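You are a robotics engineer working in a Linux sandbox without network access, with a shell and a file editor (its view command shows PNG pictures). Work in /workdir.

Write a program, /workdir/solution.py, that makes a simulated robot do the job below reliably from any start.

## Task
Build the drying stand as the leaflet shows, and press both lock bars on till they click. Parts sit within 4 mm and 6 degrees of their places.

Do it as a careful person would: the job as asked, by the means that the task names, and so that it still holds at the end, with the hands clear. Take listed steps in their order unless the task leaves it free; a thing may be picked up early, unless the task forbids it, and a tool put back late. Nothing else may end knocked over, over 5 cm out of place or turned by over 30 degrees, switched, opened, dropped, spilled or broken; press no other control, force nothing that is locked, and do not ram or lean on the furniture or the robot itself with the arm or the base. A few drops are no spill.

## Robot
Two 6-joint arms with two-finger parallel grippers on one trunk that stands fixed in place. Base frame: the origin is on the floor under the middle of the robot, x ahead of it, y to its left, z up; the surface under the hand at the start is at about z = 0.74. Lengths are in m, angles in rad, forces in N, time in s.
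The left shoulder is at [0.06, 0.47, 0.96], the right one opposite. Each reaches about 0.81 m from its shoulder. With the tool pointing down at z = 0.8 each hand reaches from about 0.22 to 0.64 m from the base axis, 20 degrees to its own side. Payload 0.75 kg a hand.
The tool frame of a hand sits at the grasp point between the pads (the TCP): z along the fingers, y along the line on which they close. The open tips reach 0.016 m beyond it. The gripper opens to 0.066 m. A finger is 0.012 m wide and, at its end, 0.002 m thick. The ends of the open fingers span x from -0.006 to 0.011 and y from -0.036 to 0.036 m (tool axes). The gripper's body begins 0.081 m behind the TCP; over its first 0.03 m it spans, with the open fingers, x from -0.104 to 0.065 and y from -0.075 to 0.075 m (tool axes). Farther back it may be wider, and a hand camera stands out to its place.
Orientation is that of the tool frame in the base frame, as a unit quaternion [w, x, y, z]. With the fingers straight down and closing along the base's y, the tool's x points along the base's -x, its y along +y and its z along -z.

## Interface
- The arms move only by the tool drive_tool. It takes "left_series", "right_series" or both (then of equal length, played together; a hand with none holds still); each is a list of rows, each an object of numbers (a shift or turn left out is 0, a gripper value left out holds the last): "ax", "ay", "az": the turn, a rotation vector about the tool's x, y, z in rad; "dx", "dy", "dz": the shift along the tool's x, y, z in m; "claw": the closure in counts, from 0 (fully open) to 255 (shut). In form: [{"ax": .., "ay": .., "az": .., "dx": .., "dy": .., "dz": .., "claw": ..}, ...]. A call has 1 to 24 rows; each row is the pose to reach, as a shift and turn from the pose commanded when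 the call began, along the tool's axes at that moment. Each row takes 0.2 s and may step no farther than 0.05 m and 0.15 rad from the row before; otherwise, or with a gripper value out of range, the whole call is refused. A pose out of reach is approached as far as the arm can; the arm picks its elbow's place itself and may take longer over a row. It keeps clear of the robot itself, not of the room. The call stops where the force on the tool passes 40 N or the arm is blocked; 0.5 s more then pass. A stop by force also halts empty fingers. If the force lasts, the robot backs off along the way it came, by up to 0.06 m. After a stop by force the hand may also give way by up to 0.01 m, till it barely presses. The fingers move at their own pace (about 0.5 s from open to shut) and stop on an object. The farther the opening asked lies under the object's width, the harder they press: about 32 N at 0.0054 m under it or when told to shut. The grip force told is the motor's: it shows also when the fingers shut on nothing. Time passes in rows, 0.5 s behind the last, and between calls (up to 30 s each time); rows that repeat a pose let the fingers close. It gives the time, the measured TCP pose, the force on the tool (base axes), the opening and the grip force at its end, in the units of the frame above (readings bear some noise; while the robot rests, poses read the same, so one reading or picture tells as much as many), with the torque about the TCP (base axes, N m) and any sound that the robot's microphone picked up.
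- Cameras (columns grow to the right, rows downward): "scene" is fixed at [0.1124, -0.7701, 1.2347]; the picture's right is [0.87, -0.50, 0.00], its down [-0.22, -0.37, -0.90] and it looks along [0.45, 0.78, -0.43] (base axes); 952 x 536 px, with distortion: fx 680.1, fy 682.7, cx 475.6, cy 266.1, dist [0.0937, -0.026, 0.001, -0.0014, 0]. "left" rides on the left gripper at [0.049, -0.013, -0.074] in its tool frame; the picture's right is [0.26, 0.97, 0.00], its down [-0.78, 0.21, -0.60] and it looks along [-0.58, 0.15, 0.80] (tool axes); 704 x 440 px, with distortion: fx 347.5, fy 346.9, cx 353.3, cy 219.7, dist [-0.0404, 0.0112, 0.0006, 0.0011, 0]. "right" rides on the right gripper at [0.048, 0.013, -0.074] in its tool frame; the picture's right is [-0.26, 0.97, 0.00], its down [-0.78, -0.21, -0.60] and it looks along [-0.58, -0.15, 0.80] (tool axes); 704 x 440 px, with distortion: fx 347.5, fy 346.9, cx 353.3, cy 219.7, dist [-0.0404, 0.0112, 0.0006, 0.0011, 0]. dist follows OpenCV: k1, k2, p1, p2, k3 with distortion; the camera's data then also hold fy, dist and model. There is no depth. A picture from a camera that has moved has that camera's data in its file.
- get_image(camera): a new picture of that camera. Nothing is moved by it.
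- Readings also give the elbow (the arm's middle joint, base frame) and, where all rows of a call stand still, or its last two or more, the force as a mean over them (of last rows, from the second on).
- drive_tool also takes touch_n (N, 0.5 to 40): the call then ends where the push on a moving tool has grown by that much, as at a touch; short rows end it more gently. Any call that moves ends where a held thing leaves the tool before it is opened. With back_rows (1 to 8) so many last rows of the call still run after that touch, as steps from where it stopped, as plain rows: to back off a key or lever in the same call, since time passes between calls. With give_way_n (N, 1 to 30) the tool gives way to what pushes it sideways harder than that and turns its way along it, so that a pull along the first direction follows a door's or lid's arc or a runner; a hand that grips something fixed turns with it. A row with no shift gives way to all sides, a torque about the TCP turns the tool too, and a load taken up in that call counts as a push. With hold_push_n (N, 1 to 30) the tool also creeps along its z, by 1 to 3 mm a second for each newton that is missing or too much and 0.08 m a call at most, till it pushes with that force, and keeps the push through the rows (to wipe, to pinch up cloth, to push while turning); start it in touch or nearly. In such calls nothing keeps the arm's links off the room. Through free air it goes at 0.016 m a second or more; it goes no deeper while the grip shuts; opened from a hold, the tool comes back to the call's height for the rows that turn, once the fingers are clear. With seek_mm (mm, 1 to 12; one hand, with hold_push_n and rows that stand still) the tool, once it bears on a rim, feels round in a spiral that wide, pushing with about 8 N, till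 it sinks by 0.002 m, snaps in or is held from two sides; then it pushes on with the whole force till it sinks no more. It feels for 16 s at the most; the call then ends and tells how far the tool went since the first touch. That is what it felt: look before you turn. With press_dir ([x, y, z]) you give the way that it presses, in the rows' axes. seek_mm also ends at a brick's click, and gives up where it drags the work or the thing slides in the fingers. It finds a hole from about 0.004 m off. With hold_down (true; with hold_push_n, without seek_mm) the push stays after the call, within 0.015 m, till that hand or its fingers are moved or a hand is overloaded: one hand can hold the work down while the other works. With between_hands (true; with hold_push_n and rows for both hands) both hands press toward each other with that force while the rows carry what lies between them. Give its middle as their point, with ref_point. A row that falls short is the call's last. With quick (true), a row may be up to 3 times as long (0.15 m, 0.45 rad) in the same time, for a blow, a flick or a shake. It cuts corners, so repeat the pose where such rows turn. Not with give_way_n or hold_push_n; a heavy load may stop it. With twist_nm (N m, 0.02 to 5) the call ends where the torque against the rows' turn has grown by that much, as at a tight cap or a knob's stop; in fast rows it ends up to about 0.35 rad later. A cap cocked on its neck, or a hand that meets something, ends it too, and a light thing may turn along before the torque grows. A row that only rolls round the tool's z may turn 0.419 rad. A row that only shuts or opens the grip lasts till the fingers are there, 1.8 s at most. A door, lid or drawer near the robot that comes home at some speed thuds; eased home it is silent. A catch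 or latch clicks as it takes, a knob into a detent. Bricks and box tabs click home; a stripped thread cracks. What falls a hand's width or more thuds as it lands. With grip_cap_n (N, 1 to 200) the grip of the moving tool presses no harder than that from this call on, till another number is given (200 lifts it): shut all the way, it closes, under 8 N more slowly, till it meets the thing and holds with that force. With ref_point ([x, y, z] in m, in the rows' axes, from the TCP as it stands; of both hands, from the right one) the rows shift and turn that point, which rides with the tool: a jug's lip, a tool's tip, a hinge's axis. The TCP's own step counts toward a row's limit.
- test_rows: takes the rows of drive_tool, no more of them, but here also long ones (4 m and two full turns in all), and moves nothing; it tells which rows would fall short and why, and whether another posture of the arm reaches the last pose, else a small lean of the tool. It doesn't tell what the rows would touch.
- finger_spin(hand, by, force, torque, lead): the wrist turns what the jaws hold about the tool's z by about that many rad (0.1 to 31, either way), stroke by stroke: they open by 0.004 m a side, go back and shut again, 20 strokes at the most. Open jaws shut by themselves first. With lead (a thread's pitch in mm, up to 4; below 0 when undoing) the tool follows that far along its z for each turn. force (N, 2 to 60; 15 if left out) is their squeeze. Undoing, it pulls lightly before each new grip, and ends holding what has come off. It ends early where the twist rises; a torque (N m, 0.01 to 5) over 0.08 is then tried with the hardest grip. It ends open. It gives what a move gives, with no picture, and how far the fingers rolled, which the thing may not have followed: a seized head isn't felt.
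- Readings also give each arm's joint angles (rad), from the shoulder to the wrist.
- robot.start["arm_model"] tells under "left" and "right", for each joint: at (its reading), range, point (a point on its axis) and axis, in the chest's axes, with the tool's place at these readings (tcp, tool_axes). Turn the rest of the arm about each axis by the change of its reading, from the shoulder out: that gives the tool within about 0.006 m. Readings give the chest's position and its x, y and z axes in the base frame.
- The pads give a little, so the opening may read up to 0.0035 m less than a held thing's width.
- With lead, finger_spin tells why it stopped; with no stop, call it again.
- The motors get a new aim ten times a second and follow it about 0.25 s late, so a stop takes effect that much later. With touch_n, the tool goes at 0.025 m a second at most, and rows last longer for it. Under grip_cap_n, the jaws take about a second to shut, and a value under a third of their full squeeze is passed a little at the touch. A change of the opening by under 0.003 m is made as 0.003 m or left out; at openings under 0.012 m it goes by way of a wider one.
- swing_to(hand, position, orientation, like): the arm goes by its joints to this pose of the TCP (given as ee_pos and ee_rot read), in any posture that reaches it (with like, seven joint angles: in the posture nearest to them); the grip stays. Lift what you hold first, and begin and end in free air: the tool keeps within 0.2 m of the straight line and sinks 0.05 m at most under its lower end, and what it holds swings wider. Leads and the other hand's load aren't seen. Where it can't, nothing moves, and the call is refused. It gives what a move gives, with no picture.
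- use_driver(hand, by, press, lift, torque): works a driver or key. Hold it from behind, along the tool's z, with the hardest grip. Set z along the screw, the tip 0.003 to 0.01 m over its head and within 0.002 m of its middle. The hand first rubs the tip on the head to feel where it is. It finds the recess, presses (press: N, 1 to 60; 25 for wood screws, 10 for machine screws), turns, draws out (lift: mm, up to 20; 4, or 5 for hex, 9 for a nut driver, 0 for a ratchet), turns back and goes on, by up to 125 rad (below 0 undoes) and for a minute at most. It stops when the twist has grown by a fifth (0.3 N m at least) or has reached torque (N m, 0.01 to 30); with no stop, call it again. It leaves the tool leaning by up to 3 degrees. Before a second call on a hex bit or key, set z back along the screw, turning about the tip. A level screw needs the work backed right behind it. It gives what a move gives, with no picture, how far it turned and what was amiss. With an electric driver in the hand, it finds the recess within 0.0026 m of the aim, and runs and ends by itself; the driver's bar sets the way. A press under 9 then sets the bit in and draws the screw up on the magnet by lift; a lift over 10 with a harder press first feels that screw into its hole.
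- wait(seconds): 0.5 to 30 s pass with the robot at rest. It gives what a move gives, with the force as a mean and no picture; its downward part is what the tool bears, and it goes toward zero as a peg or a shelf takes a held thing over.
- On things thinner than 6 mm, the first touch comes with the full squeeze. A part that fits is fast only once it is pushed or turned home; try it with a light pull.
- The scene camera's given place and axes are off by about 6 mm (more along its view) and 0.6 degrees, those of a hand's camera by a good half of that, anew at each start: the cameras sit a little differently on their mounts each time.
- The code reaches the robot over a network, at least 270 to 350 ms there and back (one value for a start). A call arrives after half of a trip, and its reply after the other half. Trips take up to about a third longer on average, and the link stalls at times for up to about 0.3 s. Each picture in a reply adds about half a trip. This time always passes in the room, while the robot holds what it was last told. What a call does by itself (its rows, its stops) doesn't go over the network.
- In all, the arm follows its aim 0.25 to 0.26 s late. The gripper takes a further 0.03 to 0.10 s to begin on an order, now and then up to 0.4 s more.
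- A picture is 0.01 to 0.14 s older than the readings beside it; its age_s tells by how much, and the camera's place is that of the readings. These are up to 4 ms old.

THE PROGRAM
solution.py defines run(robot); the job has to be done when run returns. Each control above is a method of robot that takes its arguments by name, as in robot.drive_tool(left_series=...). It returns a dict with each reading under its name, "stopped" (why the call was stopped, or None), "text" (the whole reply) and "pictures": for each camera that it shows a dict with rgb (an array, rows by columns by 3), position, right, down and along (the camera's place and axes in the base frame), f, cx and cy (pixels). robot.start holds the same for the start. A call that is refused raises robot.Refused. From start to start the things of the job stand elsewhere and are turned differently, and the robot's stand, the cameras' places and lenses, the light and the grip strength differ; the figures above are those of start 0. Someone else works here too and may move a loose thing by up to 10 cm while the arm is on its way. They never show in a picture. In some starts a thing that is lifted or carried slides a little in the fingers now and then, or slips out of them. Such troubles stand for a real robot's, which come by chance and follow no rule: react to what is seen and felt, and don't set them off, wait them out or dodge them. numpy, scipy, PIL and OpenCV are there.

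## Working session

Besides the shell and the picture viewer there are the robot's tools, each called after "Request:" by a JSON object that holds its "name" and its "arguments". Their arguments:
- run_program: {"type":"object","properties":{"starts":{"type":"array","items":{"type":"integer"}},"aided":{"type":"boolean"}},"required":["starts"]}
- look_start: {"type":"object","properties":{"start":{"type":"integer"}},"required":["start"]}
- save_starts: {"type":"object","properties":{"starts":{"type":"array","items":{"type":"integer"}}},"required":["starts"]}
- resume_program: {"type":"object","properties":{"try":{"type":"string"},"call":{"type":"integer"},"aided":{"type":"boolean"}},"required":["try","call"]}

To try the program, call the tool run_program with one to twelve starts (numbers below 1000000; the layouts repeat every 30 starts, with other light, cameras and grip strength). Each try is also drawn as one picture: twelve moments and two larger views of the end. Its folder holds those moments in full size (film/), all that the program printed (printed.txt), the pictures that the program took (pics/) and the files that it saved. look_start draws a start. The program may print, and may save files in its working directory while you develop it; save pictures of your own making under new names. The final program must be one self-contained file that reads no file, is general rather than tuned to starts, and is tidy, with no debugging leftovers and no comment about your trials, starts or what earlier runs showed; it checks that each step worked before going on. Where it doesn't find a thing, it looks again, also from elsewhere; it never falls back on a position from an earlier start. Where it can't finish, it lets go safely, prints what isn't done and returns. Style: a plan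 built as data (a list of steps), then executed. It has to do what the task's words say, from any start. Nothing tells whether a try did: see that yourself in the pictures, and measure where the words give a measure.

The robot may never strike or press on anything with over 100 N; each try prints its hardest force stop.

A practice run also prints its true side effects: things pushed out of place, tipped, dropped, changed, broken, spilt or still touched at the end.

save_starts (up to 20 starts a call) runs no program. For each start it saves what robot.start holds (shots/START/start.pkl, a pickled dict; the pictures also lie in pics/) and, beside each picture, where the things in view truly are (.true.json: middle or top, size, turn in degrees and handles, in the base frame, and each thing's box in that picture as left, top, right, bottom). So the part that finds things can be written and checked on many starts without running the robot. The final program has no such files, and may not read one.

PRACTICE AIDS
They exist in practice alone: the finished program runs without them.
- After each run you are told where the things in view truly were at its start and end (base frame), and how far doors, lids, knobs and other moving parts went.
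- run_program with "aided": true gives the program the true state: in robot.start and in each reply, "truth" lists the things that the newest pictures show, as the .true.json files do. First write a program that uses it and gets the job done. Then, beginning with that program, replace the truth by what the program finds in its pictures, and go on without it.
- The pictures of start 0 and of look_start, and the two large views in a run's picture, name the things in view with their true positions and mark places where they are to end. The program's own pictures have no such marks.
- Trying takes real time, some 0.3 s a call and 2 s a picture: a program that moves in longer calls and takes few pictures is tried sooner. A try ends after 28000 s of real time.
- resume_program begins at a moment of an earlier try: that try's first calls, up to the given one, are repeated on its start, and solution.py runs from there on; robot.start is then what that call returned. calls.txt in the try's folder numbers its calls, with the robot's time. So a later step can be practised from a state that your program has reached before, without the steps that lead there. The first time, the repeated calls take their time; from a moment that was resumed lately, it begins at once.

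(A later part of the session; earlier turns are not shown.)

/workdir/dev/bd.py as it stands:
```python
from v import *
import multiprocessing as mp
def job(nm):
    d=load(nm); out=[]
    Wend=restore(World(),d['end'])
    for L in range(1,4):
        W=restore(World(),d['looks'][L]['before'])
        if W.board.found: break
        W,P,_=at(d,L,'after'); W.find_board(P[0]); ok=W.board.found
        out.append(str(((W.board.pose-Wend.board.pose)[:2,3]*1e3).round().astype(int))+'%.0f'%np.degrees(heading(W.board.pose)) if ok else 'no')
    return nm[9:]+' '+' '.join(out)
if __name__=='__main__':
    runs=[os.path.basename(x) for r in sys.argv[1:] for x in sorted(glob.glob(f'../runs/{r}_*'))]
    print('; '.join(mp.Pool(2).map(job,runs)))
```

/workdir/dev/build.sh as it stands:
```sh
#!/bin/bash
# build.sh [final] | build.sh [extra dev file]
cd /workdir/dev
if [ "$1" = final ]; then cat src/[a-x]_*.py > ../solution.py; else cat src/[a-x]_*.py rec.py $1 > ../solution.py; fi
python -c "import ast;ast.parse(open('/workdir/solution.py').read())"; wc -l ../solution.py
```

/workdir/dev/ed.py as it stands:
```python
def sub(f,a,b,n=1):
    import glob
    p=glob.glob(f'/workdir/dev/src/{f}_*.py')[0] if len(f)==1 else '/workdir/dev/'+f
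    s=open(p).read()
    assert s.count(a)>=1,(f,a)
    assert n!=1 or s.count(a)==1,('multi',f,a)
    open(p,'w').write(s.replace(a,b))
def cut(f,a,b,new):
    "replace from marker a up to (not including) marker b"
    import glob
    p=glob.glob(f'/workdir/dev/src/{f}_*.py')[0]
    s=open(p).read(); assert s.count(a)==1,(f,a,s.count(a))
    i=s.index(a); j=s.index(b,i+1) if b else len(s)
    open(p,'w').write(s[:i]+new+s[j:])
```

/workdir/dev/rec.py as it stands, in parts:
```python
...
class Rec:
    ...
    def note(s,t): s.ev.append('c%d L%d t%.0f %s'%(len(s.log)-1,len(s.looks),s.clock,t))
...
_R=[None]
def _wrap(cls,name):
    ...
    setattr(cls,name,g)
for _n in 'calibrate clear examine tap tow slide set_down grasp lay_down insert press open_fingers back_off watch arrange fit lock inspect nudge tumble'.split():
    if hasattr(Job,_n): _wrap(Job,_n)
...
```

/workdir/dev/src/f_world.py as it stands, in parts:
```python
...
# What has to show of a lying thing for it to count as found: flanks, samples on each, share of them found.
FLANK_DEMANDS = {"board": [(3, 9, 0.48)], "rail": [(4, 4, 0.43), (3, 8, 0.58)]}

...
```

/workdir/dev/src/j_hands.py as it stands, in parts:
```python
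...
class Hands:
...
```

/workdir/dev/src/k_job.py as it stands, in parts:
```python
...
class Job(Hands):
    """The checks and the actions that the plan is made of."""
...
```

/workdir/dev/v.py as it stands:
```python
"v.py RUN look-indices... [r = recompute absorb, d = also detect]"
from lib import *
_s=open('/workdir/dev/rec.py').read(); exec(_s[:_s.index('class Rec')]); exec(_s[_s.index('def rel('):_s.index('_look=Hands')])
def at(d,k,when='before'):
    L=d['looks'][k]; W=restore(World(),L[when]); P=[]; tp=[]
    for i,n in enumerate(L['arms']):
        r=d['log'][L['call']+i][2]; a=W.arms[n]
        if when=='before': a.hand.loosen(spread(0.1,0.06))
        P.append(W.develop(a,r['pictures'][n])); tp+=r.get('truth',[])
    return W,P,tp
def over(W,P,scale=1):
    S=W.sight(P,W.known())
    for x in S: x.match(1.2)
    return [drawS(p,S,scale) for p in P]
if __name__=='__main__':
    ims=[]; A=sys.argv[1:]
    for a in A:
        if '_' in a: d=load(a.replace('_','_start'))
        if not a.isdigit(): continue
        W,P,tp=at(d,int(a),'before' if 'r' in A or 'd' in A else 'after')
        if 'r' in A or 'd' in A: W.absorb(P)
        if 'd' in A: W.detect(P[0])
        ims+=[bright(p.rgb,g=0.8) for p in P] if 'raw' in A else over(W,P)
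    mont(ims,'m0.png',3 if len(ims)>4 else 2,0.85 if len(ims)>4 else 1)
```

View /workdir/dev/m0.png

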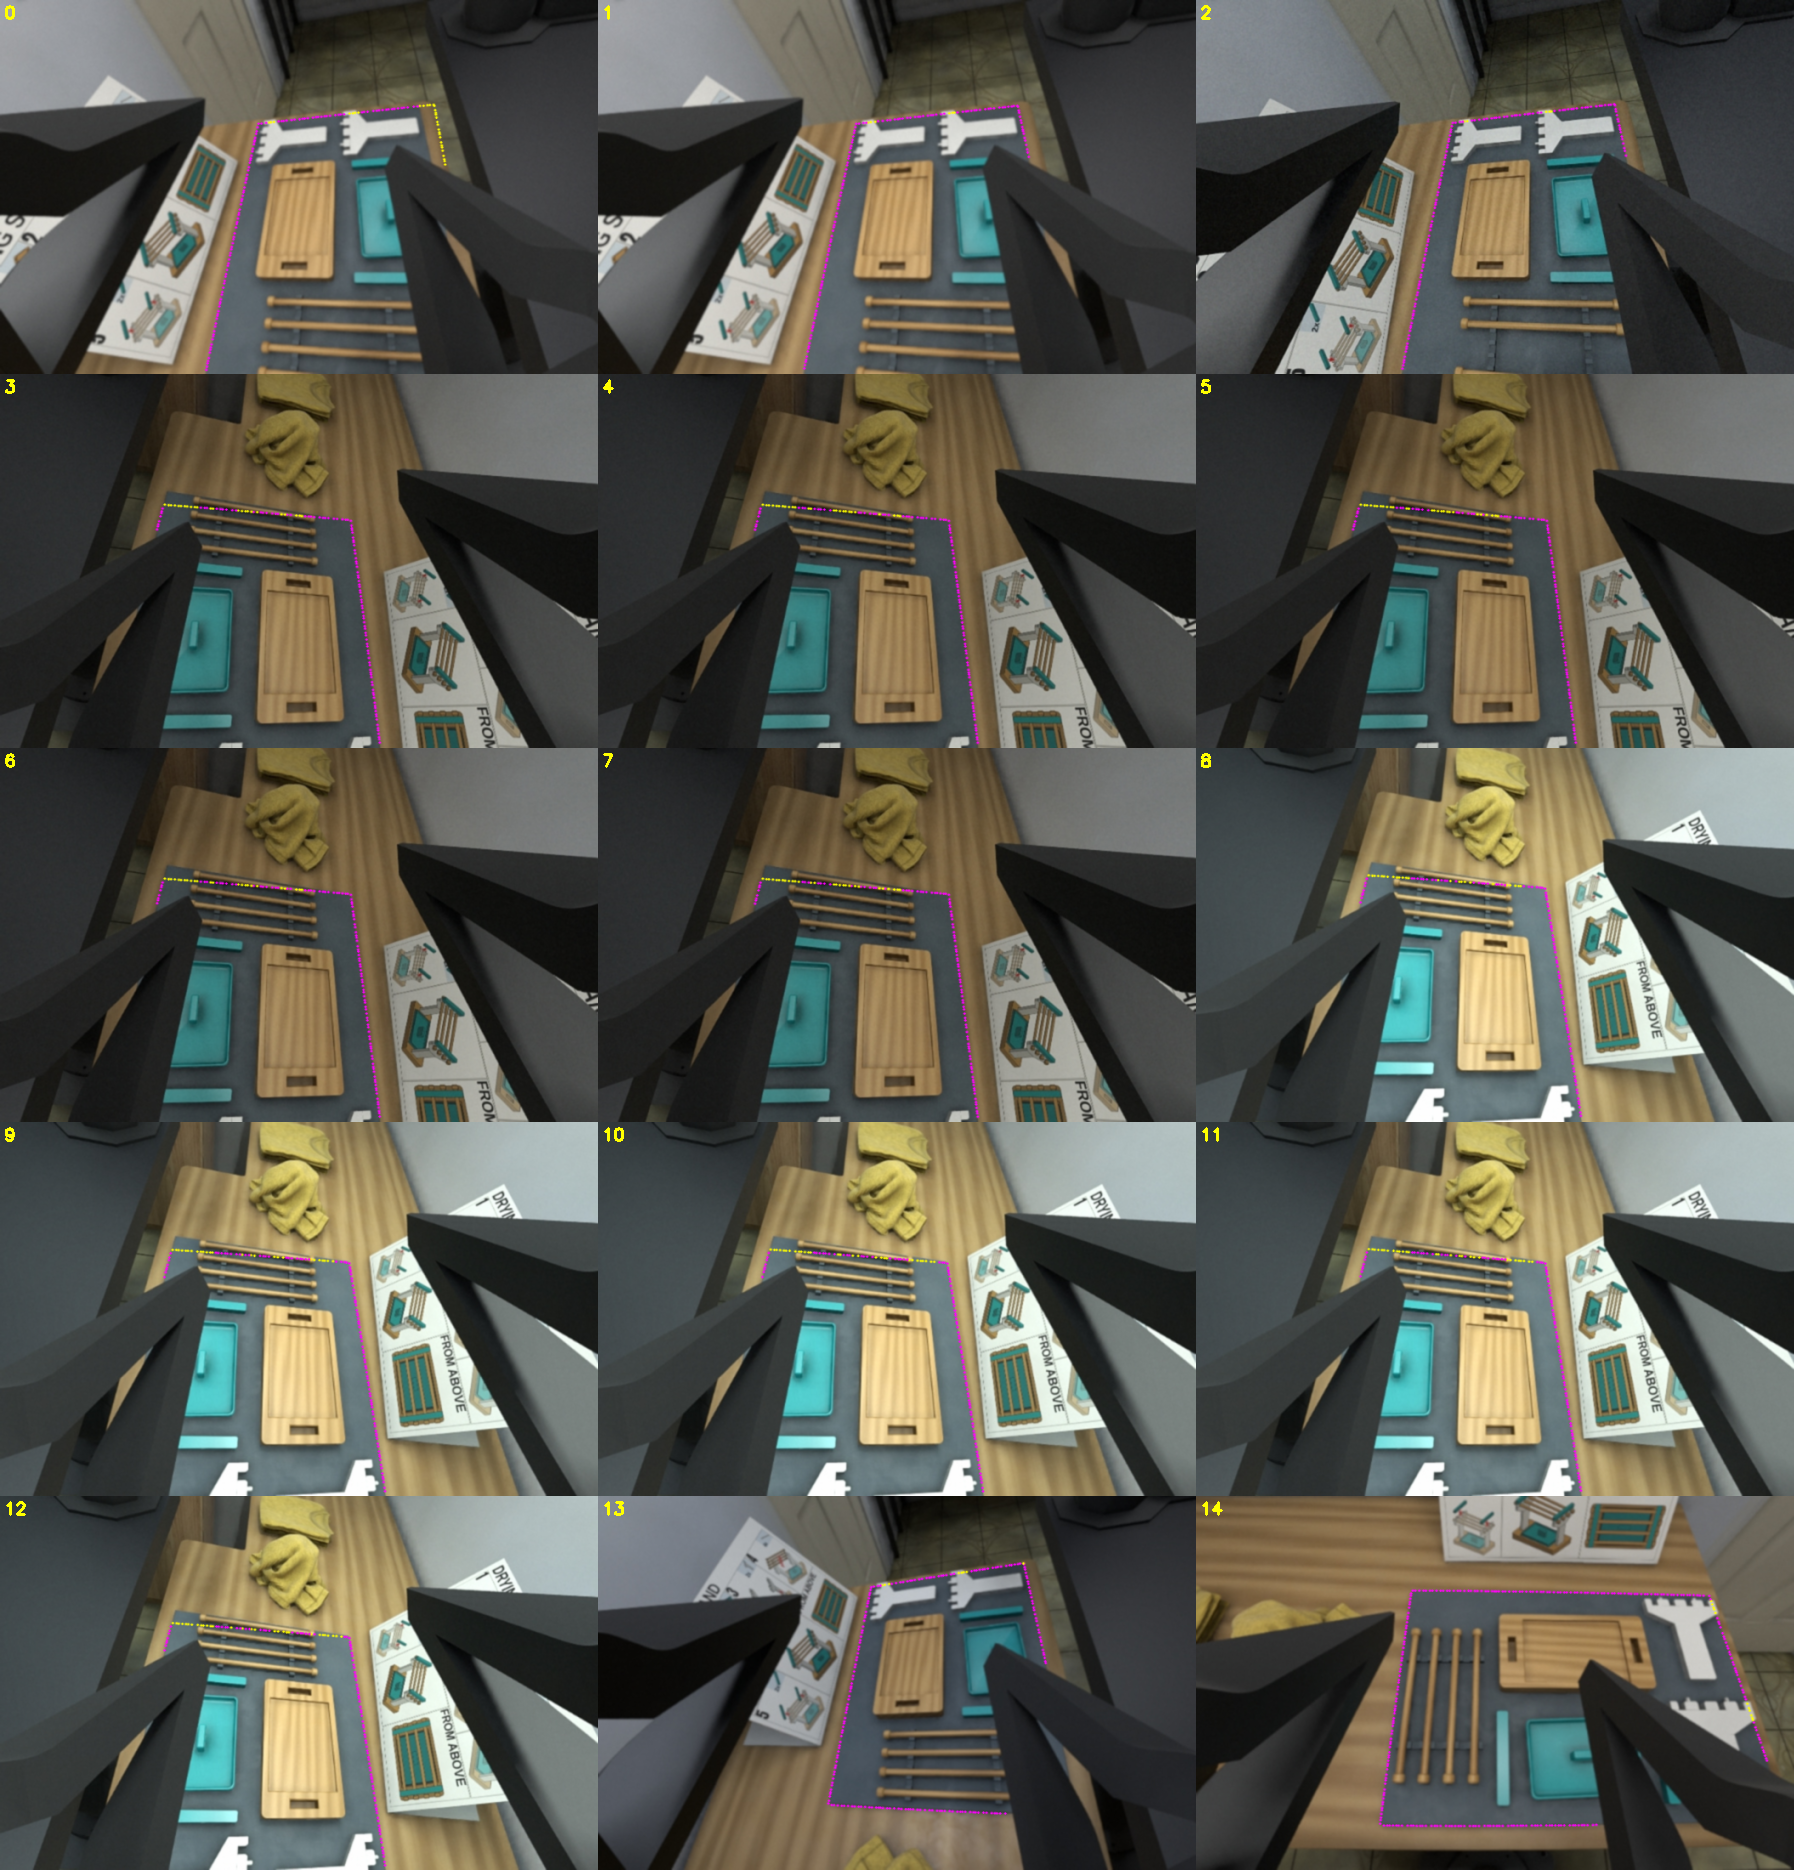

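```bash
cd /workdir/dev && python - <<'EOF'
from ed import *
sub('f','[(3, 9, 0.48)]','[(3, 9, 0.55)]')
EOF
cat > shake.py <<'EOF'
_ins=Hands.insert
_cnt=[0]
def _i2(self,arm,seat):
    _ins(self,arm,seat); _cnt[0]+=1
    h=int(round(_R[0].start['left_ee_pos'][0]*1e4))
    if h%2==0 and _cnt[0]==1+(h//2)%8: self.world.shaken=True; _R[0].note('FORCED SHAKE'); print('forced shake after',_cnt[0])
Job.insert=_i2
_wrap(Job,'insert')
EOF
sed -i "s/for _n in 'calibrate clear/for _n in 'start_afresh calibrate clear/" rec.py
./build.sh shake.py; python bd.py 018 020 021 022 | tr ';' '\n' | grep -c no; cp -r src /tmp/src_023; cat dryall.sh
```

```text
2543 ../solution.py
9
#!/bin/bash
cd /workdir/dev; echo "$@" | tr ' ' '\n' | xargs -P2 -I{} sh -c 'python dry.py {} > /tmp/dryout{}.txt 2>&1'
for n in "$@"; do grep -v '^Not\|^The' /tmp/dryout$n.txt | cut -c1-190 | uniq | tail -4; done
```

Request:
{"name": "run_program", "arguments": {"starts": [167,171,149,174,175,176,177,178,179,180,181,182]}}

```text
start 167: the program ran to its end; ended at 805 s after 360 calls; force stops 0; side effects: none; picture: runs/023_start167/film.png
truly, at the start (base frame, m): bamboo stand base middle [0.483, -0.04, 0.758], turned -90.0 degrees; drip tray middle [0.318, -0.04, 0.76], turned -88.0 degrees; stand upright middle [0.326, -0.248, 0.752], turned 2.0 degrees; stand upright middle [0.522, -0.248, 0.752], turned 2.0 degrees; bamboo rail middle [0.403, 0.219, 0.756], turned 0.0 degrees; bamboo rail middle [0.415, 0.249, 0.748], turned 1.0 degrees; bamboo rail middle [0.403, 0.151, 0.756], turned 0.0 degrees; bamboo rail middle [0.403, 0.117, 0.756], turned 0.0 degrees; lock bar middle [0.318, 0.076, 0.753], turned -90.0 degrees; lock bar middle [0.318, -0.156, 0.753], turned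 -90.0 degrees; yellow t-shirt middle [0.471, 0.4, 0.772], its own corners (two of the hem, then the upper outer ends) [[0.392, 0.395, 0.741], [0.464, 0.404, 0.741], [0.52, 0.301, 0.741], [0.416, 0.476, 0.741]], the middle of its top edge [0.555, 0.377, 0.745], 20% lying open; stand parts board middle [0.423, -0.04, 0.748], turned -90.0 degrees
truly, at the end (base frame, m): bamboo stand base middle [0.483, -0.04, 0.758], turned -90.0 degrees; drip tray middle [0.483, -0.039, 0.779], turned -90.0 degrees; stand upright middle [0.483, -0.14, 0.835], turned 90.0 degrees; stand upright middle [0.483, 0.06, 0.834], turned -90.0 degrees; bamboo rail middle [0.531, -0.043, 0.9], turned 90.0 degrees; bamboo rail middle [0.435, -0.043, 0.9], turned 90.0 degrees; bamboo rail middle [0.467, -0.043, 0.9], turned -90.0 degrees; bamboo rail middle [0.499, -0.041, 0.9], turned -90.0 degrees; lock bar middle [0.483, 0.06, 0.916], turned -90.0 degrees; lock bar middle [0.483, -0.141, 0.916], turned -90.0 degrees; yellow t-shirt middle [0.471, 0.4, 0.772], its own corners (two of the hem, then the upper outer ends) [[0.392, 0.395, 0.741], [0.464, 0.404, 0.741], [0.52, 0.301, 0.741], [0.416, 0.476, 0.741]], the middle of its top edge [0.555, 0.377, 0.745], 20% lying open
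truly, parts that move: blue mailer right inner wall turns from 90 (shut) to 0 (open) degrees: 0 at the start, 0 to 0 on the way, 0 at the end

start 171: the program ran to its end; ended at 973 s after 358 calls; force stops 0; side effects: none; picture: runs/023_start171/film.png
truly, at the start (base frame, m): bamboo stand base middle [0.483, -0.04, 0.758], turned -90.0 degrees; drip tray middle [0.318, -0.04, 0.76], turned -88.0 degrees; stand upright middle [0.325, -0.248, 0.752], turned 2.0 degrees; stand upright middle [0.521, -0.248, 0.752], turned 2.0 degrees; bamboo rail middle [0.403, 0.219, 0.756], turned 0.0 degrees; bamboo rail middle [0.403, 0.185, 0.756], turned 0.0 degrees; bamboo rail middle [0.403, 0.151, 0.756], turned 0.0 degrees; bamboo rail middle [0.403, 0.117, 0.756], turned 0.0 degrees; lock bar middle [0.318, 0.076, 0.753], turned -90.0 degrees; lock bar middle [0.318, -0.156, 0.753], turned -90.0 degrees; stand parts board middle [0.423, -0.04, 0.748], turned -90.0 degrees; yellow t-shirt middle [0.471, 0.399, 0.772], its own corners (two of the hem, then the upper outer ends) [[0.392, 0.395, 0.741], [0.464, 0.403, 0.741], [0.52, 0.301, 0.741], [0.416, 0.476, 0.741]], the middle of its top edge [0.555, 0.377, 0.745], 20% lying open
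truly, at the end (base frame, m): bamboo stand base middle [0.483, -0.04, 0.758], turned -90.0 degrees; drip tray middle [0.483, -0.04, 0.779], turned -90.0 degrees; stand upright middle [0.483, -0.14, 0.834], turned 90.0 degrees; stand upright middle [0.483, 0.06, 0.834], turned -90.0 degrees; bamboo rail middle [0.531, -0.041, 0.9], turned 90.0 degrees; bamboo rail middle [0.444, -0.005, 0.852], turned 99.0 degrees; bamboo rail middle [0.467, -0.041, 0.9], turned -90.0 degrees; bamboo rail middle [0.499, -0.039, 0.9], turned -90.0 degrees; lock bar middle [0.318, 0.076, 0.753], turned -90.0 degrees; lock bar middle [0.318, -0.156, 0.753], turned -90.0 degrees; yellow t-shirt middle [0.471, 0.399, 0.772], its own corners (two of the hem, then the upper outer ends) [[0.392, 0.395, 0.741], [0.464, 0.403, 0.741], [0.52, 0.301, 0.741], [0.416, 0.476, 0.741]], the middle of its top edge [0.555, 0.377, 0.745], 20% lying open

start 149: the program ran to its end; ended at 804 s after 363 calls; force stops 0; side effects: none; picture: runs/023_start149/film.png
truly, at the start (base frame, m): bamboo stand base middle [0.536, -0.07, 0.758], turned -173.0 degrees; drip tray middle [0.318, -0.09, 0.76], turned -88.0 degrees; stand upright middle [0.325, -0.298, 0.752], turned 1.0 degrees; stand upright middle [0.521, -0.298, 0.752], turned 1.0 degrees; bamboo rail middle [0.403, 0.169, 0.756], turned 0.0 degrees; bamboo rail middle [0.403, 0.135, 0.756], turned 0.0 degrees; bamboo rail middle [0.403, 0.101, 0.756], turned 0.0 degrees; bamboo rail middle [0.403, 0.067, 0.756], turned 0.0 degrees; lock bar middle [0.318, 0.026, 0.753], turned -90.0 degrees; lock bar middle [0.318, -0.206, 0.753], turned -90.0 degrees; stand parts board middle [0.423, -0.09, 0.748], turned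 -90.0 degrees; yellow t-shirt middle [0.471, 0.349, 0.772], its own corners (two of the hem, then the upper outer ends) [[0.392, 0.345, 0.741], [0.464, 0.353, 0.741], [0.52, 0.251, 0.741], [0.416, 0.426, 0.741]], the middle of its top edge [0.555, 0.327, 0.745], 20% lying open; drying stand leaflet middle [0.79, -0.077, 0.873], turned -89.0 degrees
truly, at the end (base frame, m): bamboo stand base middle [0.354, -0.093, 0.758], turned -174.0 degrees; drip tray middle [0.353, -0.094, 0.779], turned 6.0 degrees; stand upright middle [0.254, -0.102, 0.834], turned 6.0 degrees; stand upright middle [0.453, -0.084, 0.834], turned 5.0 degrees; bamboo rail middle [0.354, -0.109, 0.9], turned -174.0 degrees; bamboo rail middle [0.348, -0.045, 0.9], turned -174.0 degrees; bamboo rail middle [0.351, -0.078, 0.9], turned 5.0 degrees; bamboo rail middle [0.357, -0.141, 0.9], turned 5.0 degrees; lock bar middle [0.254, -0.102, 0.916], turned 6.0 degrees; lock bar middle [0.453, -0.084, 0.916], turned -174.0 degrees; yellow t-shirt middle [0.471, 0.349, 0.772], its own corners (two of the hem, then the upper outer ends) [[0.392, 0.345, 0.741], [0.464, 0.353, 0.741], [0.52, 0.251, 0.741], [0.416, 0.426, 0.741]], the middle of its top edge [0.555, 0.327, 0.745], 20% lying open; stand parts board middle [0.423, -0.09, 0.748], turned -90.0 degrees

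start 174: the program ran to its end; ended at 753 s after 351 calls; force stops 0; side effects: none; picture: runs/023_start174/film.png
truly, at the start (base frame, m): bamboo stand base middle [0.483, 0.06, 0.758], turned -90.0 degrees; drip tray middle [0.318, 0.06, 0.76], turned -88.0 degrees; stand upright middle [0.326, -0.148, 0.752], turned 2.0 degrees; stand upright middle [0.522, -0.148, 0.752], turned 2.0 degrees; bamboo rail middle [0.403, 0.319, 0.756], turned 0.0 degrees; bamboo rail middle [0.403, 0.285, 0.756], turned 0.0 degrees; bamboo rail middle [0.403, 0.251, 0.756], turned 0.0 degrees; bamboo rail middle [0.403, 0.217, 0.756], turned 0.0 degrees; lock bar middle [0.318, 0.176, 0.753], turned -90.0 degrees; lock bar middle [0.318, -0.056, 0.753], turned -90.0 degrees; stand parts board middle [0.423, 0.06, 0.748], turned -90.0 degrees; yellow t-shirt middle [0.471, 0.5, 0.772], its own corners (two of the hem, then the upper outer ends) [[0.392, 0.495, 0.741], [0.464, 0.504, 0.741], [0.52, 0.401, 0.741], [0.416, 0.576, 0.741]], the middle of its top edge [0.555, 0.477, 0.745], 20% lying open; drying stand leaflet middle [0.75, 0.07, 0.873], turned -90.0 degrees
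truly, at the end (base frame, m): bamboo stand base middle [0.483, 0.06, 0.758], turned -90.0 degrees; drip tray middle [0.483, 0.061, 0.779], turned -90.0 degrees; stand upright middle [0.483, -0.039, 0.834], turned 90.0 degrees; stand upright middle [0.483, 0.161, 0.834], turned -90.0 degrees; bamboo rail middle [0.499, 0.061, 0.9], turned 90.0 degrees; bamboo rail middle [0.531, 0.059, 0.9], turned 90.0 degrees; bamboo rail middle [0.468, 0.061, 0.9], turned 90.0 degrees; bamboo rail middle [0.435, 0.062, 0.9], turned -90.0 degrees; lock bar middle [0.483, 0.16, 0.916], turned -90.0 degrees; lock bar middle [0.483, -0.039, 0.916], turned -90.0 degrees; yellow t-shirt middle [0.471, 0.5, 0.772], its own corners (two of the hem, then the upper outer ends) [[0.392, 0.495, 0.741], [0.464, 0.504, 0.741], [0.52, 0.401, 0.741], [0.416, 0.576, 0.741]], the middle of its top edge [0.555, 0.477, 0.745], 20% lying open; stand parts board middle [0.423, 0.06, 0.748], turned -90.0 degrees
truly, parts that move: blue mailer right inner wall turns from 90 (shut) to 0 (open) degrees: 0 at the start, 0 to 0 on the way, 0 at the end; blue mailer right front ear turns from 90 (shut) to 0 (open) degrees: -0 at the start, -0 to -0 on the way, -0 at the end

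start 175: the program ran to its end; ended at 924 s after 410 calls; force stops 0; side effects: none; picture: runs/023_start175/film.png
truly, at the start (base frame, m): bamboo stand base middle [0.538, 0.02, 0.758], turned 153.0 degrees; drip tray middle [0.318, 0.01, 0.76], turned -88.0 degrees; stand upright middle [0.325, -0.198, 0.752], turned 2.0 degrees; stand upright middle [0.521, -0.198, 0.752], turned 2.0 degrees; bamboo rail middle [0.403, 0.269, 0.756], turned 0.0 degrees; bamboo rail middle [0.403, 0.235, 0.756], turned 0.0 degrees; bamboo rail middle [0.403, 0.201, 0.756], turned 0.0 degrees; bamboo rail middle [0.403, 0.167, 0.756], turned 0.0 degrees; lock bar middle [0.318, 0.126, 0.753], turned -90.0 degrees; lock bar middle [0.318, -0.106, 0.753], turned -90.0 degrees; stand parts board middle [0.423, 0.01, 0.748], turned -90.0 degrees; yellow t-shirt middle [0.471, 0.449, 0.772], its own corners (two of the hem, then the upper outer ends) [[0.392, 0.445, 0.741], [0.464, 0.453, 0.741], [0.52, 0.351, 0.741], [0.416, 0.526, 0.741]], the middle of its top edge [0.555, 0.427, 0.745], 20% lying open
truly, at the end (base frame, m): bamboo stand base middle [0.346, 0.003, 0.758], turned -179.0 degrees; drip tray middle [0.345, 0.003, 0.779], turned 1.0 degrees; stand upright middle [0.246, 0.002, 0.834], turned 0.0 degrees; stand upright middle [0.445, 0.003, 0.835], turned 1.0 degrees; bamboo rail middle [0.344, -0.013, 0.9], turned -180.0 degrees; bamboo rail middle [0.347, 0.018, 0.9], turned -180.0 degrees; bamboo rail middle [0.346, 0.05, 0.9], turned -180.0 degrees; bamboo rail middle [0.346, -0.045, 0.9], turned -180.0 degrees; lock bar middle [0.444, 0.003, 0.916], turned 0.0 degrees; lock bar middle [0.246, 0.002, 0.916], turned -180.0 degrees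; yellow t-shirt middle [0.471, 0.449, 0.772], its own corners (two of the hem, then the upper outer ends) [[0.392, 0.445, 0.741], [0.464, 0.453, 0.741], [0.52, 0.351, 0.741], [0.416, 0.526, 0.741]], the middle of its top edge [0.555, 0.427, 0.745], 20% lying open

start 176: the program ran to its end; ended at 963 s after 412 calls; force stops 0; side effects: none; picture: runs/023_start176/film.png
truly, at the start (base frame, m): bamboo stand base middle [0.529, -0.085, 0.758], turned 170.0 degrees; drip tray middle [0.318, -0.09, 0.76], turned -88.0 degrees; stand upright middle [0.325, -0.298, 0.752], turned 2.0 degrees; stand upright middle [0.521, -0.298, 0.752], turned 2.0 degrees; bamboo rail middle [0.403, 0.169, 0.756], turned 0.0 degrees; bamboo rail middle [0.403, 0.135, 0.756], turned 0.0 degrees; bamboo rail middle [0.403, 0.101, 0.756], turned 0.0 degrees; bamboo rail middle [0.403, 0.067, 0.756], turned 0.0 degrees; lock bar middle [0.318, 0.026, 0.753], turned -90.0 degrees; lock bar middle [0.318, -0.206, 0.753], turned -90.0 degrees; stand parts board middle [0.423, -0.09, 0.748], turned -90.0 degrees; yellow t-shirt middle [0.471, 0.349, 0.772], its own corners (two of the hem, then the upper outer ends) [[0.392, 0.345, 0.741], [0.464, 0.353, 0.741], [0.52, 0.251, 0.741], [0.416, 0.426, 0.741]], the middle of its top edge [0.555, 0.327, 0.745], 20% lying open
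truly, at the end (base frame, m): bamboo stand base middle [0.351, -0.095, 0.758], turned 179.0 degrees; drip tray middle [0.351, -0.095, 0.779], turned 178.0 degrees; stand upright middle [0.251, -0.092, 0.834], turned -1.0 degrees; stand upright middle [0.452, -0.097, 0.834], turned -1.0 degrees; bamboo rail middle [0.352, -0.111, 0.9], turned 179.0 degrees; bamboo rail middle [0.354, -0.047, 0.9], turned -1.0 degrees; bamboo rail middle [0.353, -0.079, 0.9], turned -1.0 degrees; bamboo rail middle [0.35, -0.142, 0.9], turned -1.0 degrees; lock bar middle [0.251, -0.092, 0.916], turned -1.0 degrees; lock bar middle [0.452, -0.097, 0.916], turned 179.0 degrees; yellow t-shirt middle [0.471, 0.349, 0.772], its own corners (two of the hem, then the upper outer ends) [[0.392, 0.345, 0.741], [0.464, 0.353, 0.741], [0.52, 0.251, 0.741], [0.416, 0.426, 0.741]], the middle of its top edge [0.555, 0.327, 0.745], 20% lying open; stand parts board middle [0.423, -0.09, 0.748], turned -90.0 degrees

start 177: the program ran to its end; ended at 966 s after 421 calls; force stops 0; side effects: none; picture: runs/023_start177/film.png
truly, at the start (base frame, m): bamboo stand base middle [0.483, -0.09, 0.758], turned -90.0 degrees; drip tray middle [0.318, -0.09, 0.76], turned -88.0 degrees; stand upright middle [0.325, -0.298, 0.752], turned 2.0 degrees; stand upright middle [0.521, -0.298, 0.752], turned 2.0 degrees; bamboo rail middle [0.39, 0.204, 0.748], turned -180.0 degrees; bamboo rail middle [0.403, 0.135, 0.756], turned 0.0 degrees; bamboo rail middle [0.403, 0.101, 0.756], turned 0.0 degrees; bamboo rail middle [0.403, 0.067, 0.756], turned 0.0 degrees; lock bar middle [0.318, 0.026, 0.753], turned -90.0 degrees; lock bar middle [0.318, -0.206, 0.753], turned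 -90.0 degrees; stand parts board middle [0.423, -0.09, 0.748], turned -90.0 degrees; yellow t-shirt middle [0.471, 0.349, 0.772], its own corners (two of the hem, then the upper outer ends) [[0.392, 0.345, 0.741], [0.464, 0.353, 0.741], [0.52, 0.251, 0.741], [0.416, 0.426, 0.741]], the middle of its top edge [0.555, 0.327, 0.745], 20% lying open
truly, at the end (base frame, m): bamboo stand base middle [0.483, -0.09, 0.758], turned -90.0 degrees; drip tray middle [0.483, -0.09, 0.779], turned 90.0 degrees; stand upright middle [0.483, 0.01, 0.834], turned 90.0 degrees; stand upright middle [0.483, -0.19, 0.834], turned 90.0 degrees; bamboo rail middle [0.435, -0.089, 0.9], turned 90.0 degrees; bamboo rail middle [0.467, -0.09, 0.9], turned -90.0 degrees; bamboo rail middle [0.499, -0.091, 0.9], turned -90.0 degrees; bamboo rail middle [0.531, -0.091, 0.9], turned 90.0 degrees; lock bar middle [0.483, -0.189, 0.916], turned -90.0 degrees; lock bar middle [0.483, 0.01, 0.916], turned -90.0 degrees; yellow t-shirt middle [0.471, 0.349, 0.772], its own corners (two of the hem, then the upper outer ends) [[0.392, 0.345, 0.741], [0.464, 0.353, 0.741], [0.52, 0.251, 0.741], [0.416, 0.426, 0.741]], the middle of its top edge [0.555, 0.327, 0.745], 20% lying open; stand parts board middle [0.423, -0.09, 0.748], turned -90.0 degrees

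start 178: the program ran to its end; ended at 760 s after 358 calls; force stops 0; side effects: none; picture: runs/023_start178/film.png
truly, at the start (base frame, m): bamboo stand base middle [0.483, -0.04, 0.758], turned -90.0 degrees; drip tray middle [0.318, -0.04, 0.76], turned -88.0 degrees; stand upright middle [0.325, -0.248, 0.752], turned 2.0 degrees; stand upright middle [0.521, -0.248, 0.752], turned 2.0 degrees; bamboo rail middle [0.403, 0.219, 0.756], turned 0.0 degrees; bamboo rail middle [0.403, 0.185, 0.756], turned 0.0 degrees; bamboo rail middle [0.403, 0.151, 0.756], turned 0.0 degrees; bamboo rail middle [0.403, 0.117, 0.756], turned 0.0 degrees; lock bar middle [0.318, 0.076, 0.753], turned -90.0 degrees; lock bar middle [0.318, -0.156, 0.753], turned -90.0 degrees; stand parts board middle [0.423, -0.04, 0.748], turned -90.0 degrees; yellow t-shirt middle [0.471, 0.399, 0.772], its own corners (two of the hem, then the upper outer ends) [[0.392, 0.395, 0.741], [0.464, 0.403, 0.741], [0.52, 0.301, 0.741], [0.416, 0.476, 0.741]], the middle of its top edge [0.555, 0.377, 0.745], 20% lying open
truly, at the end (base frame, m): bamboo stand base middle [0.483, -0.04, 0.758], turned -90.0 degrees; drip tray middle [0.483, -0.04, 0.779], turned -90.0 degrees; stand upright middle [0.483, -0.14, 0.834], turned 90.0 degrees; stand upright middle [0.482, 0.06, 0.834], turned -90.0 degrees; bamboo rail middle [0.531, -0.039, 0.9], turned 90.0 degrees; bamboo rail middle [0.434, -0.04, 0.9], turned -90.0 degrees; bamboo rail middle [0.466, -0.039, 0.9], turned -90.0 degrees; bamboo rail middle [0.499, -0.04, 0.9], turned -90.0 degrees; lock bar middle [0.482, 0.06, 0.916], turned -90.0 degrees; lock bar middle [0.483, -0.139, 0.916], turned -90.0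 degrees; yellow t-shirt middle [0.471, 0.399, 0.772], its own corners (two of the hem, then the upper outer ends) [[0.392, 0.395, 0.741], [0.464, 0.403, 0.741], [0.52, 0.301, 0.741], [0.416, 0.476, 0.741]], the middle of its top edge [0.555, 0.377, 0.745], 20% lying open

start 179: the program ran to its end; ended at 804 s after 344 calls; force stops 0; side effects: none; picture: runs/023_start179/film.png
truly, at the start (base frame, m): bamboo stand base middle [0.536, -0.07, 0.758], turned -173.0 degrees; drip tray middle [0.318, -0.09, 0.76], turned -88.0 degrees; stand upright middle [0.325, -0.298, 0.752], turned 1.0 degrees; stand upright middle [0.521, -0.298, 0.752], turned 1.0 degrees; bamboo rail middle [0.403, 0.169, 0.756], turned 0.0 degrees; bamboo rail middle [0.403, 0.135, 0.756], turned 0.0 degrees; bamboo rail middle [0.403, 0.101, 0.756], turned 0.0 degrees; bamboo rail middle [0.403, 0.067, 0.756], turned 0.0 degrees; lock bar middle [0.318, 0.026, 0.753], turned -90.0 degrees; lock bar middle [0.318, -0.206, 0.753], turned -90.0 degrees; stand parts board middle [0.423, -0.09, 0.748], turned -90.0 degrees; yellow t-shirt middle [0.471, 0.349, 0.772], its own corners (two of the hem, then the upper outer ends) [[0.392, 0.345, 0.741], [0.464, 0.353, 0.741], [0.52, 0.251, 0.741], [0.416, 0.426, 0.741]], the middle of its top edge [0.555, 0.327, 0.745], 20% lying open
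truly, at the end (base frame, m): bamboo stand base middle [0.356, -0.094, 0.758], turned -174.0 degrees; drip tray middle [0.356, -0.094, 0.779], turned 6.0 degrees; stand upright middle [0.256, -0.104, 0.834], turned 6.0 degrees; stand upright middle [0.455, -0.084, 0.834], turned 6.0 degrees; bamboo rail middle [0.358, -0.11, 0.9], turned -174.0 degrees; bamboo rail middle [0.353, -0.046, 0.9], turned 6.0 degrees; bamboo rail middle [0.355, -0.078, 0.9], turned 6.0 degrees; bamboo rail middle [0.361, -0.141, 0.9], turned 6.0 degrees; lock bar middle [0.256, -0.104, 0.916], turned 6.0 degrees; lock bar middle [0.455, -0.084, 0.916], turned -174.0 degrees; yellow t-shirt middle [0.471, 0.349, 0.772], its own corners (two of the hem, then the upper outer ends) [[0.392, 0.345, 0.741], [0.464, 0.353, 0.741], [0.52, 0.251, 0.741], [0.416, 0.426, 0.741]], the middle of its top edge [0.555, 0.327, 0.745], 20% lying open; stand parts board middle [0.423, -0.09, 0.748], turned -90.0 degrees
truly, parts that move: blue mailer right inner wall turns from 90 (shut) to 0 (open) degrees: 0 at the start, 0 to 0 on the way, 0 at the end

start 180: the program ran to its end; ended at 870 s after 383 calls; force stops 0; side effects: none; picture: runs/023_start180/film.png
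truly, at the start (base frame, m): bamboo stand base middle [0.583, -0.09, 0.758], turned -90.0 degrees; drip tray middle [0.418, -0.09, 0.76], turned -88.0 degrees; stand upright middle [0.425, -0.298, 0.752], turned 2.0 degrees; stand upright middle [0.621, -0.298, 0.752], turned 2.0 degrees; bamboo rail middle [0.503, 0.169, 0.756], turned 0.0 degrees; bamboo rail middle [0.503, 0.135, 0.756], turned 0.0 degrees; bamboo rail middle [0.503, 0.101, 0.756], turned 0.0 degrees; bamboo rail middle [0.503, 0.067, 0.756], turned 0.0 degrees; lock bar middle [0.418, 0.026, 0.753], turned -90.0 degrees; lock bar middle [0.418, -0.206, 0.753], turned -90.0 degrees; stand parts board middle [0.523, -0.09, 0.748], turned -90.0 degrees
truly, at the end (base frame, m): bamboo stand base middle [0.546, -0.089, 0.758], turned -107.0 degrees; drip tray middle [0.546, -0.09, 0.779], turned -107.0 degrees; stand upright middle [0.575, 0.007, 0.834], turned 73.0 degrees; stand upright middle [0.517, -0.184, 0.834], turned 73.0 degrees; bamboo rail middle [0.501, -0.073, 0.9], turned -107.0 degrees; bamboo rail middle [0.531, -0.086, 0.9], turned -107.0 degrees; bamboo rail middle [0.562, -0.093, 0.9], turned -107.0 degrees; bamboo rail middle [0.592, -0.104, 0.9], turned 73.0 degrees; lock bar middle [0.575, 0.007, 0.916], turned -107.0 degrees; lock bar middle [0.517, -0.184, 0.916], turned -107.0 degrees; yellow t-shirt middle [0.571, 0.349, 0.772], its own corners (two of the hem, then the upper outer ends) [[0.492, 0.345, 0.741], [0.564, 0.353, 0.741], [0.62, 0.251, 0.741], [0.516, 0.426, 0.741]], the middle of its top edge [0.655, 0.327, 0.745], 20% lying open

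start 181: the program ran to its end; ended at 998 s after 423 calls; force stops 0; side effects: none; picture: runs/023_start181/film.png
truly, at the start (base frame, m): bamboo stand base middle [0.593, -0.044, 0.758], turned -83.0 degrees; drip tray middle [0.318, -0.04, 0.76], turned -88.0 degrees; stand upright middle [0.326, -0.248, 0.752], turned 3.0 degrees; stand upright middle [0.522, -0.248, 0.752], turned 3.0 degrees; bamboo rail middle [0.403, 0.219, 0.756], turned 0.0 degrees; bamboo rail middle [0.403, 0.185, 0.756], turned 0.0 degrees; bamboo rail middle [0.403, 0.151, 0.756], turned 0.0 degrees; bamboo rail middle [0.403, 0.117, 0.756], turned 0.0 degrees; lock bar middle [0.318, 0.076, 0.753], turned -90.0 degrees; lock bar middle [0.318, -0.156, 0.753], turned -90.0 degrees; stand parts board middle [0.423, -0.04, 0.748], turned -90.0 degrees; yellow t-shirt middle [0.471, 0.4, 0.772], its own corners (two of the hem, then the upper outer ends) [[0.392, 0.395, 0.741], [0.464, 0.404, 0.741], [0.52, 0.301, 0.741], [0.416, 0.476, 0.741]], the middle of its top edge [0.555, 0.377, 0.745], 20% lying open
truly, at the end (base frame, m): bamboo stand base middle [0.469, -0.034, 0.758], turned -86.0 degrees; drip tray middle [0.469, -0.035, 0.779], turned -87.0 degrees; stand upright middle [0.475, -0.134, 0.834], turned 93.0 degrees; stand upright middle [0.463, 0.065, 0.834], turned -87.0 degrees; bamboo rail middle [0.517, -0.031, 0.9], turned 94.0 degrees; bamboo rail middle [0.453, -0.037, 0.9], turned 94.0 degrees; bamboo rail middle [0.422, -0.037, 0.9], turned 94.0 degrees; bamboo rail middle [0.485, -0.035, 0.9], turned -86.0 degrees; lock bar middle [0.463, 0.065, 0.916], turned -87.0 degrees; lock bar middle [0.475, -0.134, 0.916], turned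 -86.0 degrees; yellow t-shirt middle [0.471, 0.4, 0.772], its own corners (two of the hem, then the upper outer ends) [[0.392, 0.395, 0.741], [0.464, 0.404, 0.741], [0.52, 0.301, 0.741], [0.416, 0.476, 0.741]], the middle of its top edge [0.555, 0.377, 0.745], 20% lying open
truly, parts that move: blue mailer right front ear turns from 90 (shut) to 0 (open) degrees: -0 at the start, -0 to -0 on the way, -0 at the end

start 182: the program ran to its end; ended at 889 s after 423 calls; force stops 0; side effects: none; picture: runs/023_start182/film.png
truly, at the start (base frame, m): bamboo stand base middle [0.483, -0.04, 0.758], turned -90.0 degrees; drip tray middle [0.318, -0.04, 0.76], turned -88.0 degrees; stand upright middle [0.325, -0.248, 0.752], turned 2.0 degrees; stand upright middle [0.521, -0.248, 0.752], turned 2.0 degrees; bamboo rail middle [0.403, 0.219, 0.756], turned 0.0 degrees; bamboo rail middle [0.403, 0.185, 0.756], turned 0.0 degrees; bamboo rail middle [0.403, 0.151, 0.756], turned 0.0 degrees; bamboo rail middle [0.403, 0.117, 0.756], turned 0.0 degrees; lock bar middle [0.318, 0.076, 0.753], turned -90.0 degrees; lock bar middle [0.318, -0.156, 0.753], turned -90.0 degrees; stand parts board middle [0.423, -0.04, 0.748], turned -90.0 degrees; yellow t-shirt middle [0.471, 0.399, 0.772], its own corners (two of the hem, then the upper outer ends) [[0.392, 0.395, 0.741], [0.464, 0.403, 0.741], [0.52, 0.301, 0.741], [0.416, 0.476, 0.741]], the middle of its top edge [0.555, 0.377, 0.745], 20% lying open
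truly, at the end (base frame, m): bamboo stand base middle [0.483, -0.04, 0.758], turned -90.0 degrees; drip tray middle [0.484, -0.039, 0.779], turned -90.0 degrees; stand upright middle [0.483, 0.06, 0.834], turned 90.0 degrees; stand upright middle [0.483, -0.14, 0.835], turned 90.0 degrees; bamboo rail middle [0.499, -0.041, 0.9], turned 90.0 degrees; bamboo rail middle [0.435, -0.04, 0.9], turned 90.0 degrees; bamboo rail middle [0.531, -0.042, 0.9], turned -90.0 degrees; bamboo rail middle [0.467, -0.04, 0.9], turned -90.0 degrees; lock bar middle [0.483, 0.06, 0.916], turned -90.0 degrees; lock bar middle [0.483, -0.141, 0.916], turned -90.0 degrees; yellow t-shirt middle [0.471, 0.399, 0.772], its own corners (two of the hem, then the upper outer ends) [[0.392, 0.395, 0.741], [0.464, 0.403, 0.741], [0.52, 0.301, 0.741], [0.416, 0.476, 0.741]], the middle of its top edge [0.555, 0.377, 0.745], 20% lying open
```

```bash
cd /workdir/dev; cat rep.sh evs.sh; ./rep.sh 023; grep -c "FORCED" ../runs/023_*/events.txt
```

```text
#!/bin/bash
cd /workdir/runs
for d in $(ls -d $1_start* | sort -t t -k3 -n); do echo "== ${d#*start} $(grep -c ' grasp ' $d/events.txt) grasps $(grep -c ' slide ' $d/events.txt) slides $(grep -c 'SOUND snap' $d/events.txt) snaps $(grep -c 'SOUND thud' $d/events.txt) thuds $(grep -h '^The stand\|^Not done' $d/printed.txt | cut -c1-18) $(tail -1 $d/events.txt | cut -d' ' -f1-3)"; grep -v '^ *$\|^The stand' $d/printed.txt | cut -c1-130 | uniq -c | head -${2:-5}; done
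ev () 
{ 
    awk -v a=$2 -v b=$3 '{c=substr($1,2)+0} c>=a&&c<=b' $1/events.txt | cut -c1-${4:-190}
}
== 149 12 grasps 0 slides 2 snaps 0 thuds The stand is built c363 L77 t804
      1 stand upright 2 in its slot: the upright is not between the fingers
== 167 10 grasps 0 slides 2 snaps 0 thuds The stand is built c360 L80 t805
      1 forced shake after 3
== 171 14 grasps 0 slides 0 snaps 0 thuds Not done: lay rail c358 L93 t973
      1 forced shake after 2
      1 lay rail 4 into its notches: the rail is not between the fingers
      1 lay rail 4 into its notches: no hand can bring the rail to its place
      5 lay rail 4 into its notches: the rail is not where it was
      1 lay rail 4 into its notches: no hand can bring the rail to its place
== 174 10 grasps 0 slides 2 snaps 0 thuds The stand is built c351 L75 t753
== 175 12 grasps 0 slides 2 snaps 0 thuds The stand is built c410 L89 t923
      1 forced shake after 7
== 176 12 grasps 0 slides 2 snaps 0 thuds The stand is built c412 L96 t963
      1 stand upright 2 in its slot: the upright is not where it was
      1 forced shake after 3
== 177 13 grasps 1 slides 2 snaps 1 thuds The stand is built c421 L91 t966
      1 stand upright 2 in its slot: the upright is not between the fingers
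      1 forced shake after 5
      1 lay rail 4 into its notches: the rail is not between the fingers
== 178 10 grasps 0 slides 2 snaps 0 thuds The stand is built c358 L76 t760
== 179 12 grasps 0 slides 2 snaps 0 thuds The stand is built c344 L77 t804
      1 stand upright 1 in its slot: the upright is not where it was
== 180 12 grasps 0 slides 2 snaps 0 thuds The stand is built c383 L85 t870
      1 forced shake after 3
== 181 15 grasps 0 slides 2 snaps 1 thuds The stand is built c423 L85 t997
      1 lay rail 3 into its notches: the rail is not between the fingers
      1 lay rail 3 into its notches: the rail is not where it was
== 182 14 grasps 2 slides 2 snaps 0 thuds The stand is built c423 L91 t889
      1 stand upright 2 in its slot: the upright is not where it was
../runs/023_start149/events.txt:0
../runs/023_start167/events.txt:1
../runs/023_start171/events.txt:1
../runs/023_start174/events.txt:0
../runs/023_start175/events.txt:1
../runs/023_start176/events.txt:1
../runs/023_start177/events.txt:1
../runs/023_start178/events.txt:0
../runs/023_start179/events.txt:0
../runs/023_start180/events.txt:1
../runs/023_start181/events.txt:0
../runs/023_start182/events.txt:0
```

```bash
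cd /workdir/dev && . ./evs.sh; grep -n "TROUBLE" ../runs/023_start171/events.txt | head -3; c=$(grep -m1 "not between" ../runs/023_start171/events.txt | cut -d' ' -f1 | tr -d c); ev ../runs/023_start171 $((c-18)) $((c+45)) 170
```

```text
185:c265 L59 t600 TROUBLE the rail is not between the fingers
194:c272 L62 t622 TROUBLE the rail is not where it was
199:c279 L64 t650 TROUBLE the rail is not where it was
c247 L56 t561     glide err [ 0.3  0.  -0.8] F [ 0. -0.  6.] gap 8.6 rai[0.0 -0.3 -0.8|-10.0 -0.0 -0.0]
c247 L56 t561 open_fingers left 0.02
c249 L56 t564 back_off left
c250 L56 t566     glide err [-0.4 -0.3 -0.1] F [ 6. -6. -0.] gap 19.7 
c252 L56 t566   look l+r 1.0s  
c252 L57 t566 grasp left rail#7 cost 0.6 lean 20 roll -0
c255 L57 t576   look l 0.3s  
c256 L58 t579     glide err [ 0.5 -0.1 -0.8] F [ 5. -4. -3.] gap 20.2 
c257 L58 t579   look l 0.1s  
c258 L59 t582     glide err [-0.4  0.4  0.3] F [ 2. -1. -2.] gap 20.2 
c259 L59 t583     glide err [ 0.7 -0.4  1.1] F [-1.  1. -1.] gap 14.2 
c261 L59 t587     glide err [-0.3  0.4 -1.3] F [ 3. -3. -2.] gap 8.6 rai[225.0 33.7 -131.0|0.1 -0.4 90.0]
c262 L59 t589     glide err [-0.1 -1.1  1.4] F [ 2. -1. -1.] gap 8.6 rai[223.5 16.3 -81.4|0.2 -0.3 90.0]
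c262 L59 t589 insert left [0.    0.048 0.155]
c264 L59 t599 STOP stopped in row 24 (left hand): the held thing left the tool; the commanded pose is now the measured one
c265 L59 t600 TROUBLE the rail is not between the fingers
c265 L59 t600 back_off left
c266 L59 t603     glide err [-0.1  0.6 -0.4] F [-5.  6. -5.] gap 0.0 
c268 L59 t606   look l 0.2s   LOST:rail
c268 L60 t606   FOUND rail[69. 56. 23.]
c270 L60 t613   look l 0.4s   LOST:rail
c270 L61 t613   FOUND rail[-16.  13. 165.]
c270 L61 t613 grasp right rail#7 cost 0.1 lean 25 roll -0
c272 L61 t622   look r 1.1s rai7:0.28/145 
c272 L62 t622 TROUBLE the rail is not where it was
c275 L62 t632   look l 0.3s   LOST:rail
c275 L63 t632   FOUND rail[48. 32. 45.]
c275 L63 t632 grasp right rail#7 cost 1.7 lean 18 roll 44
c279 L63 t650   look r 0.6s rai7:0.17/163  LOST:rail
c279 L64 t650 TROUBLE the rail is not where it was
c284 L64 t667   look l 0.4s   LOST:rail
c286 L65 t676   look l 0.3s   LOST:rail
c289 L66 t689   look r 0.3s   LOST:rail
c291 L67 t698   look r 0.7s   LOST:rail
c291 L68 t698   FOUND rail[-0.  4. 23.]
c291 L68 t698 grasp right rail#7 cost 1.5 lean 7 roll -32
c294 L68 t709   look r 0.5s  
c295 L69 t713     glide err [-1.6  0.1 -1.3] F [ 2.  1. -1.] gap 20.6 
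c296 L69 t713   look r 0.7s rai7:0.36/46 
c296 L70 t713 TROUBLE the rail is not where it was
c296 L70 t713 back_off right
c297 L70 t717     glide err [-1.6  1.1 -1.7] F [ 2.  5. -2.] gap 20.6 
c299 L70 t720   look r 0.4s   LOST:rail
c301 L71 t730   look r 0.9s upr2:0.54/85  LOST:rail
c301 L72 t730   FOUND rail[-5. -2. 41.]
c301 L72 t730 grasp right rail#7 cost 0.6 lean -9 roll -20
c303 L72 t740   look r 0.7s  
c303 L73 t740 TROUBLE the rail is not where it was
c303 L73 t740 grasp right rail#7 cost 1.8 lean 7 roll -31
c305 L73 t744   look r 0.6s rai7:0.26/47 rai8:0.52/31 rai9:0.15/8 
c305 L74 t744 TROUBLE the rail is not where it was
c308 L74 t754   look l 0.9s rai8:0.53/133  LOST:rail
```

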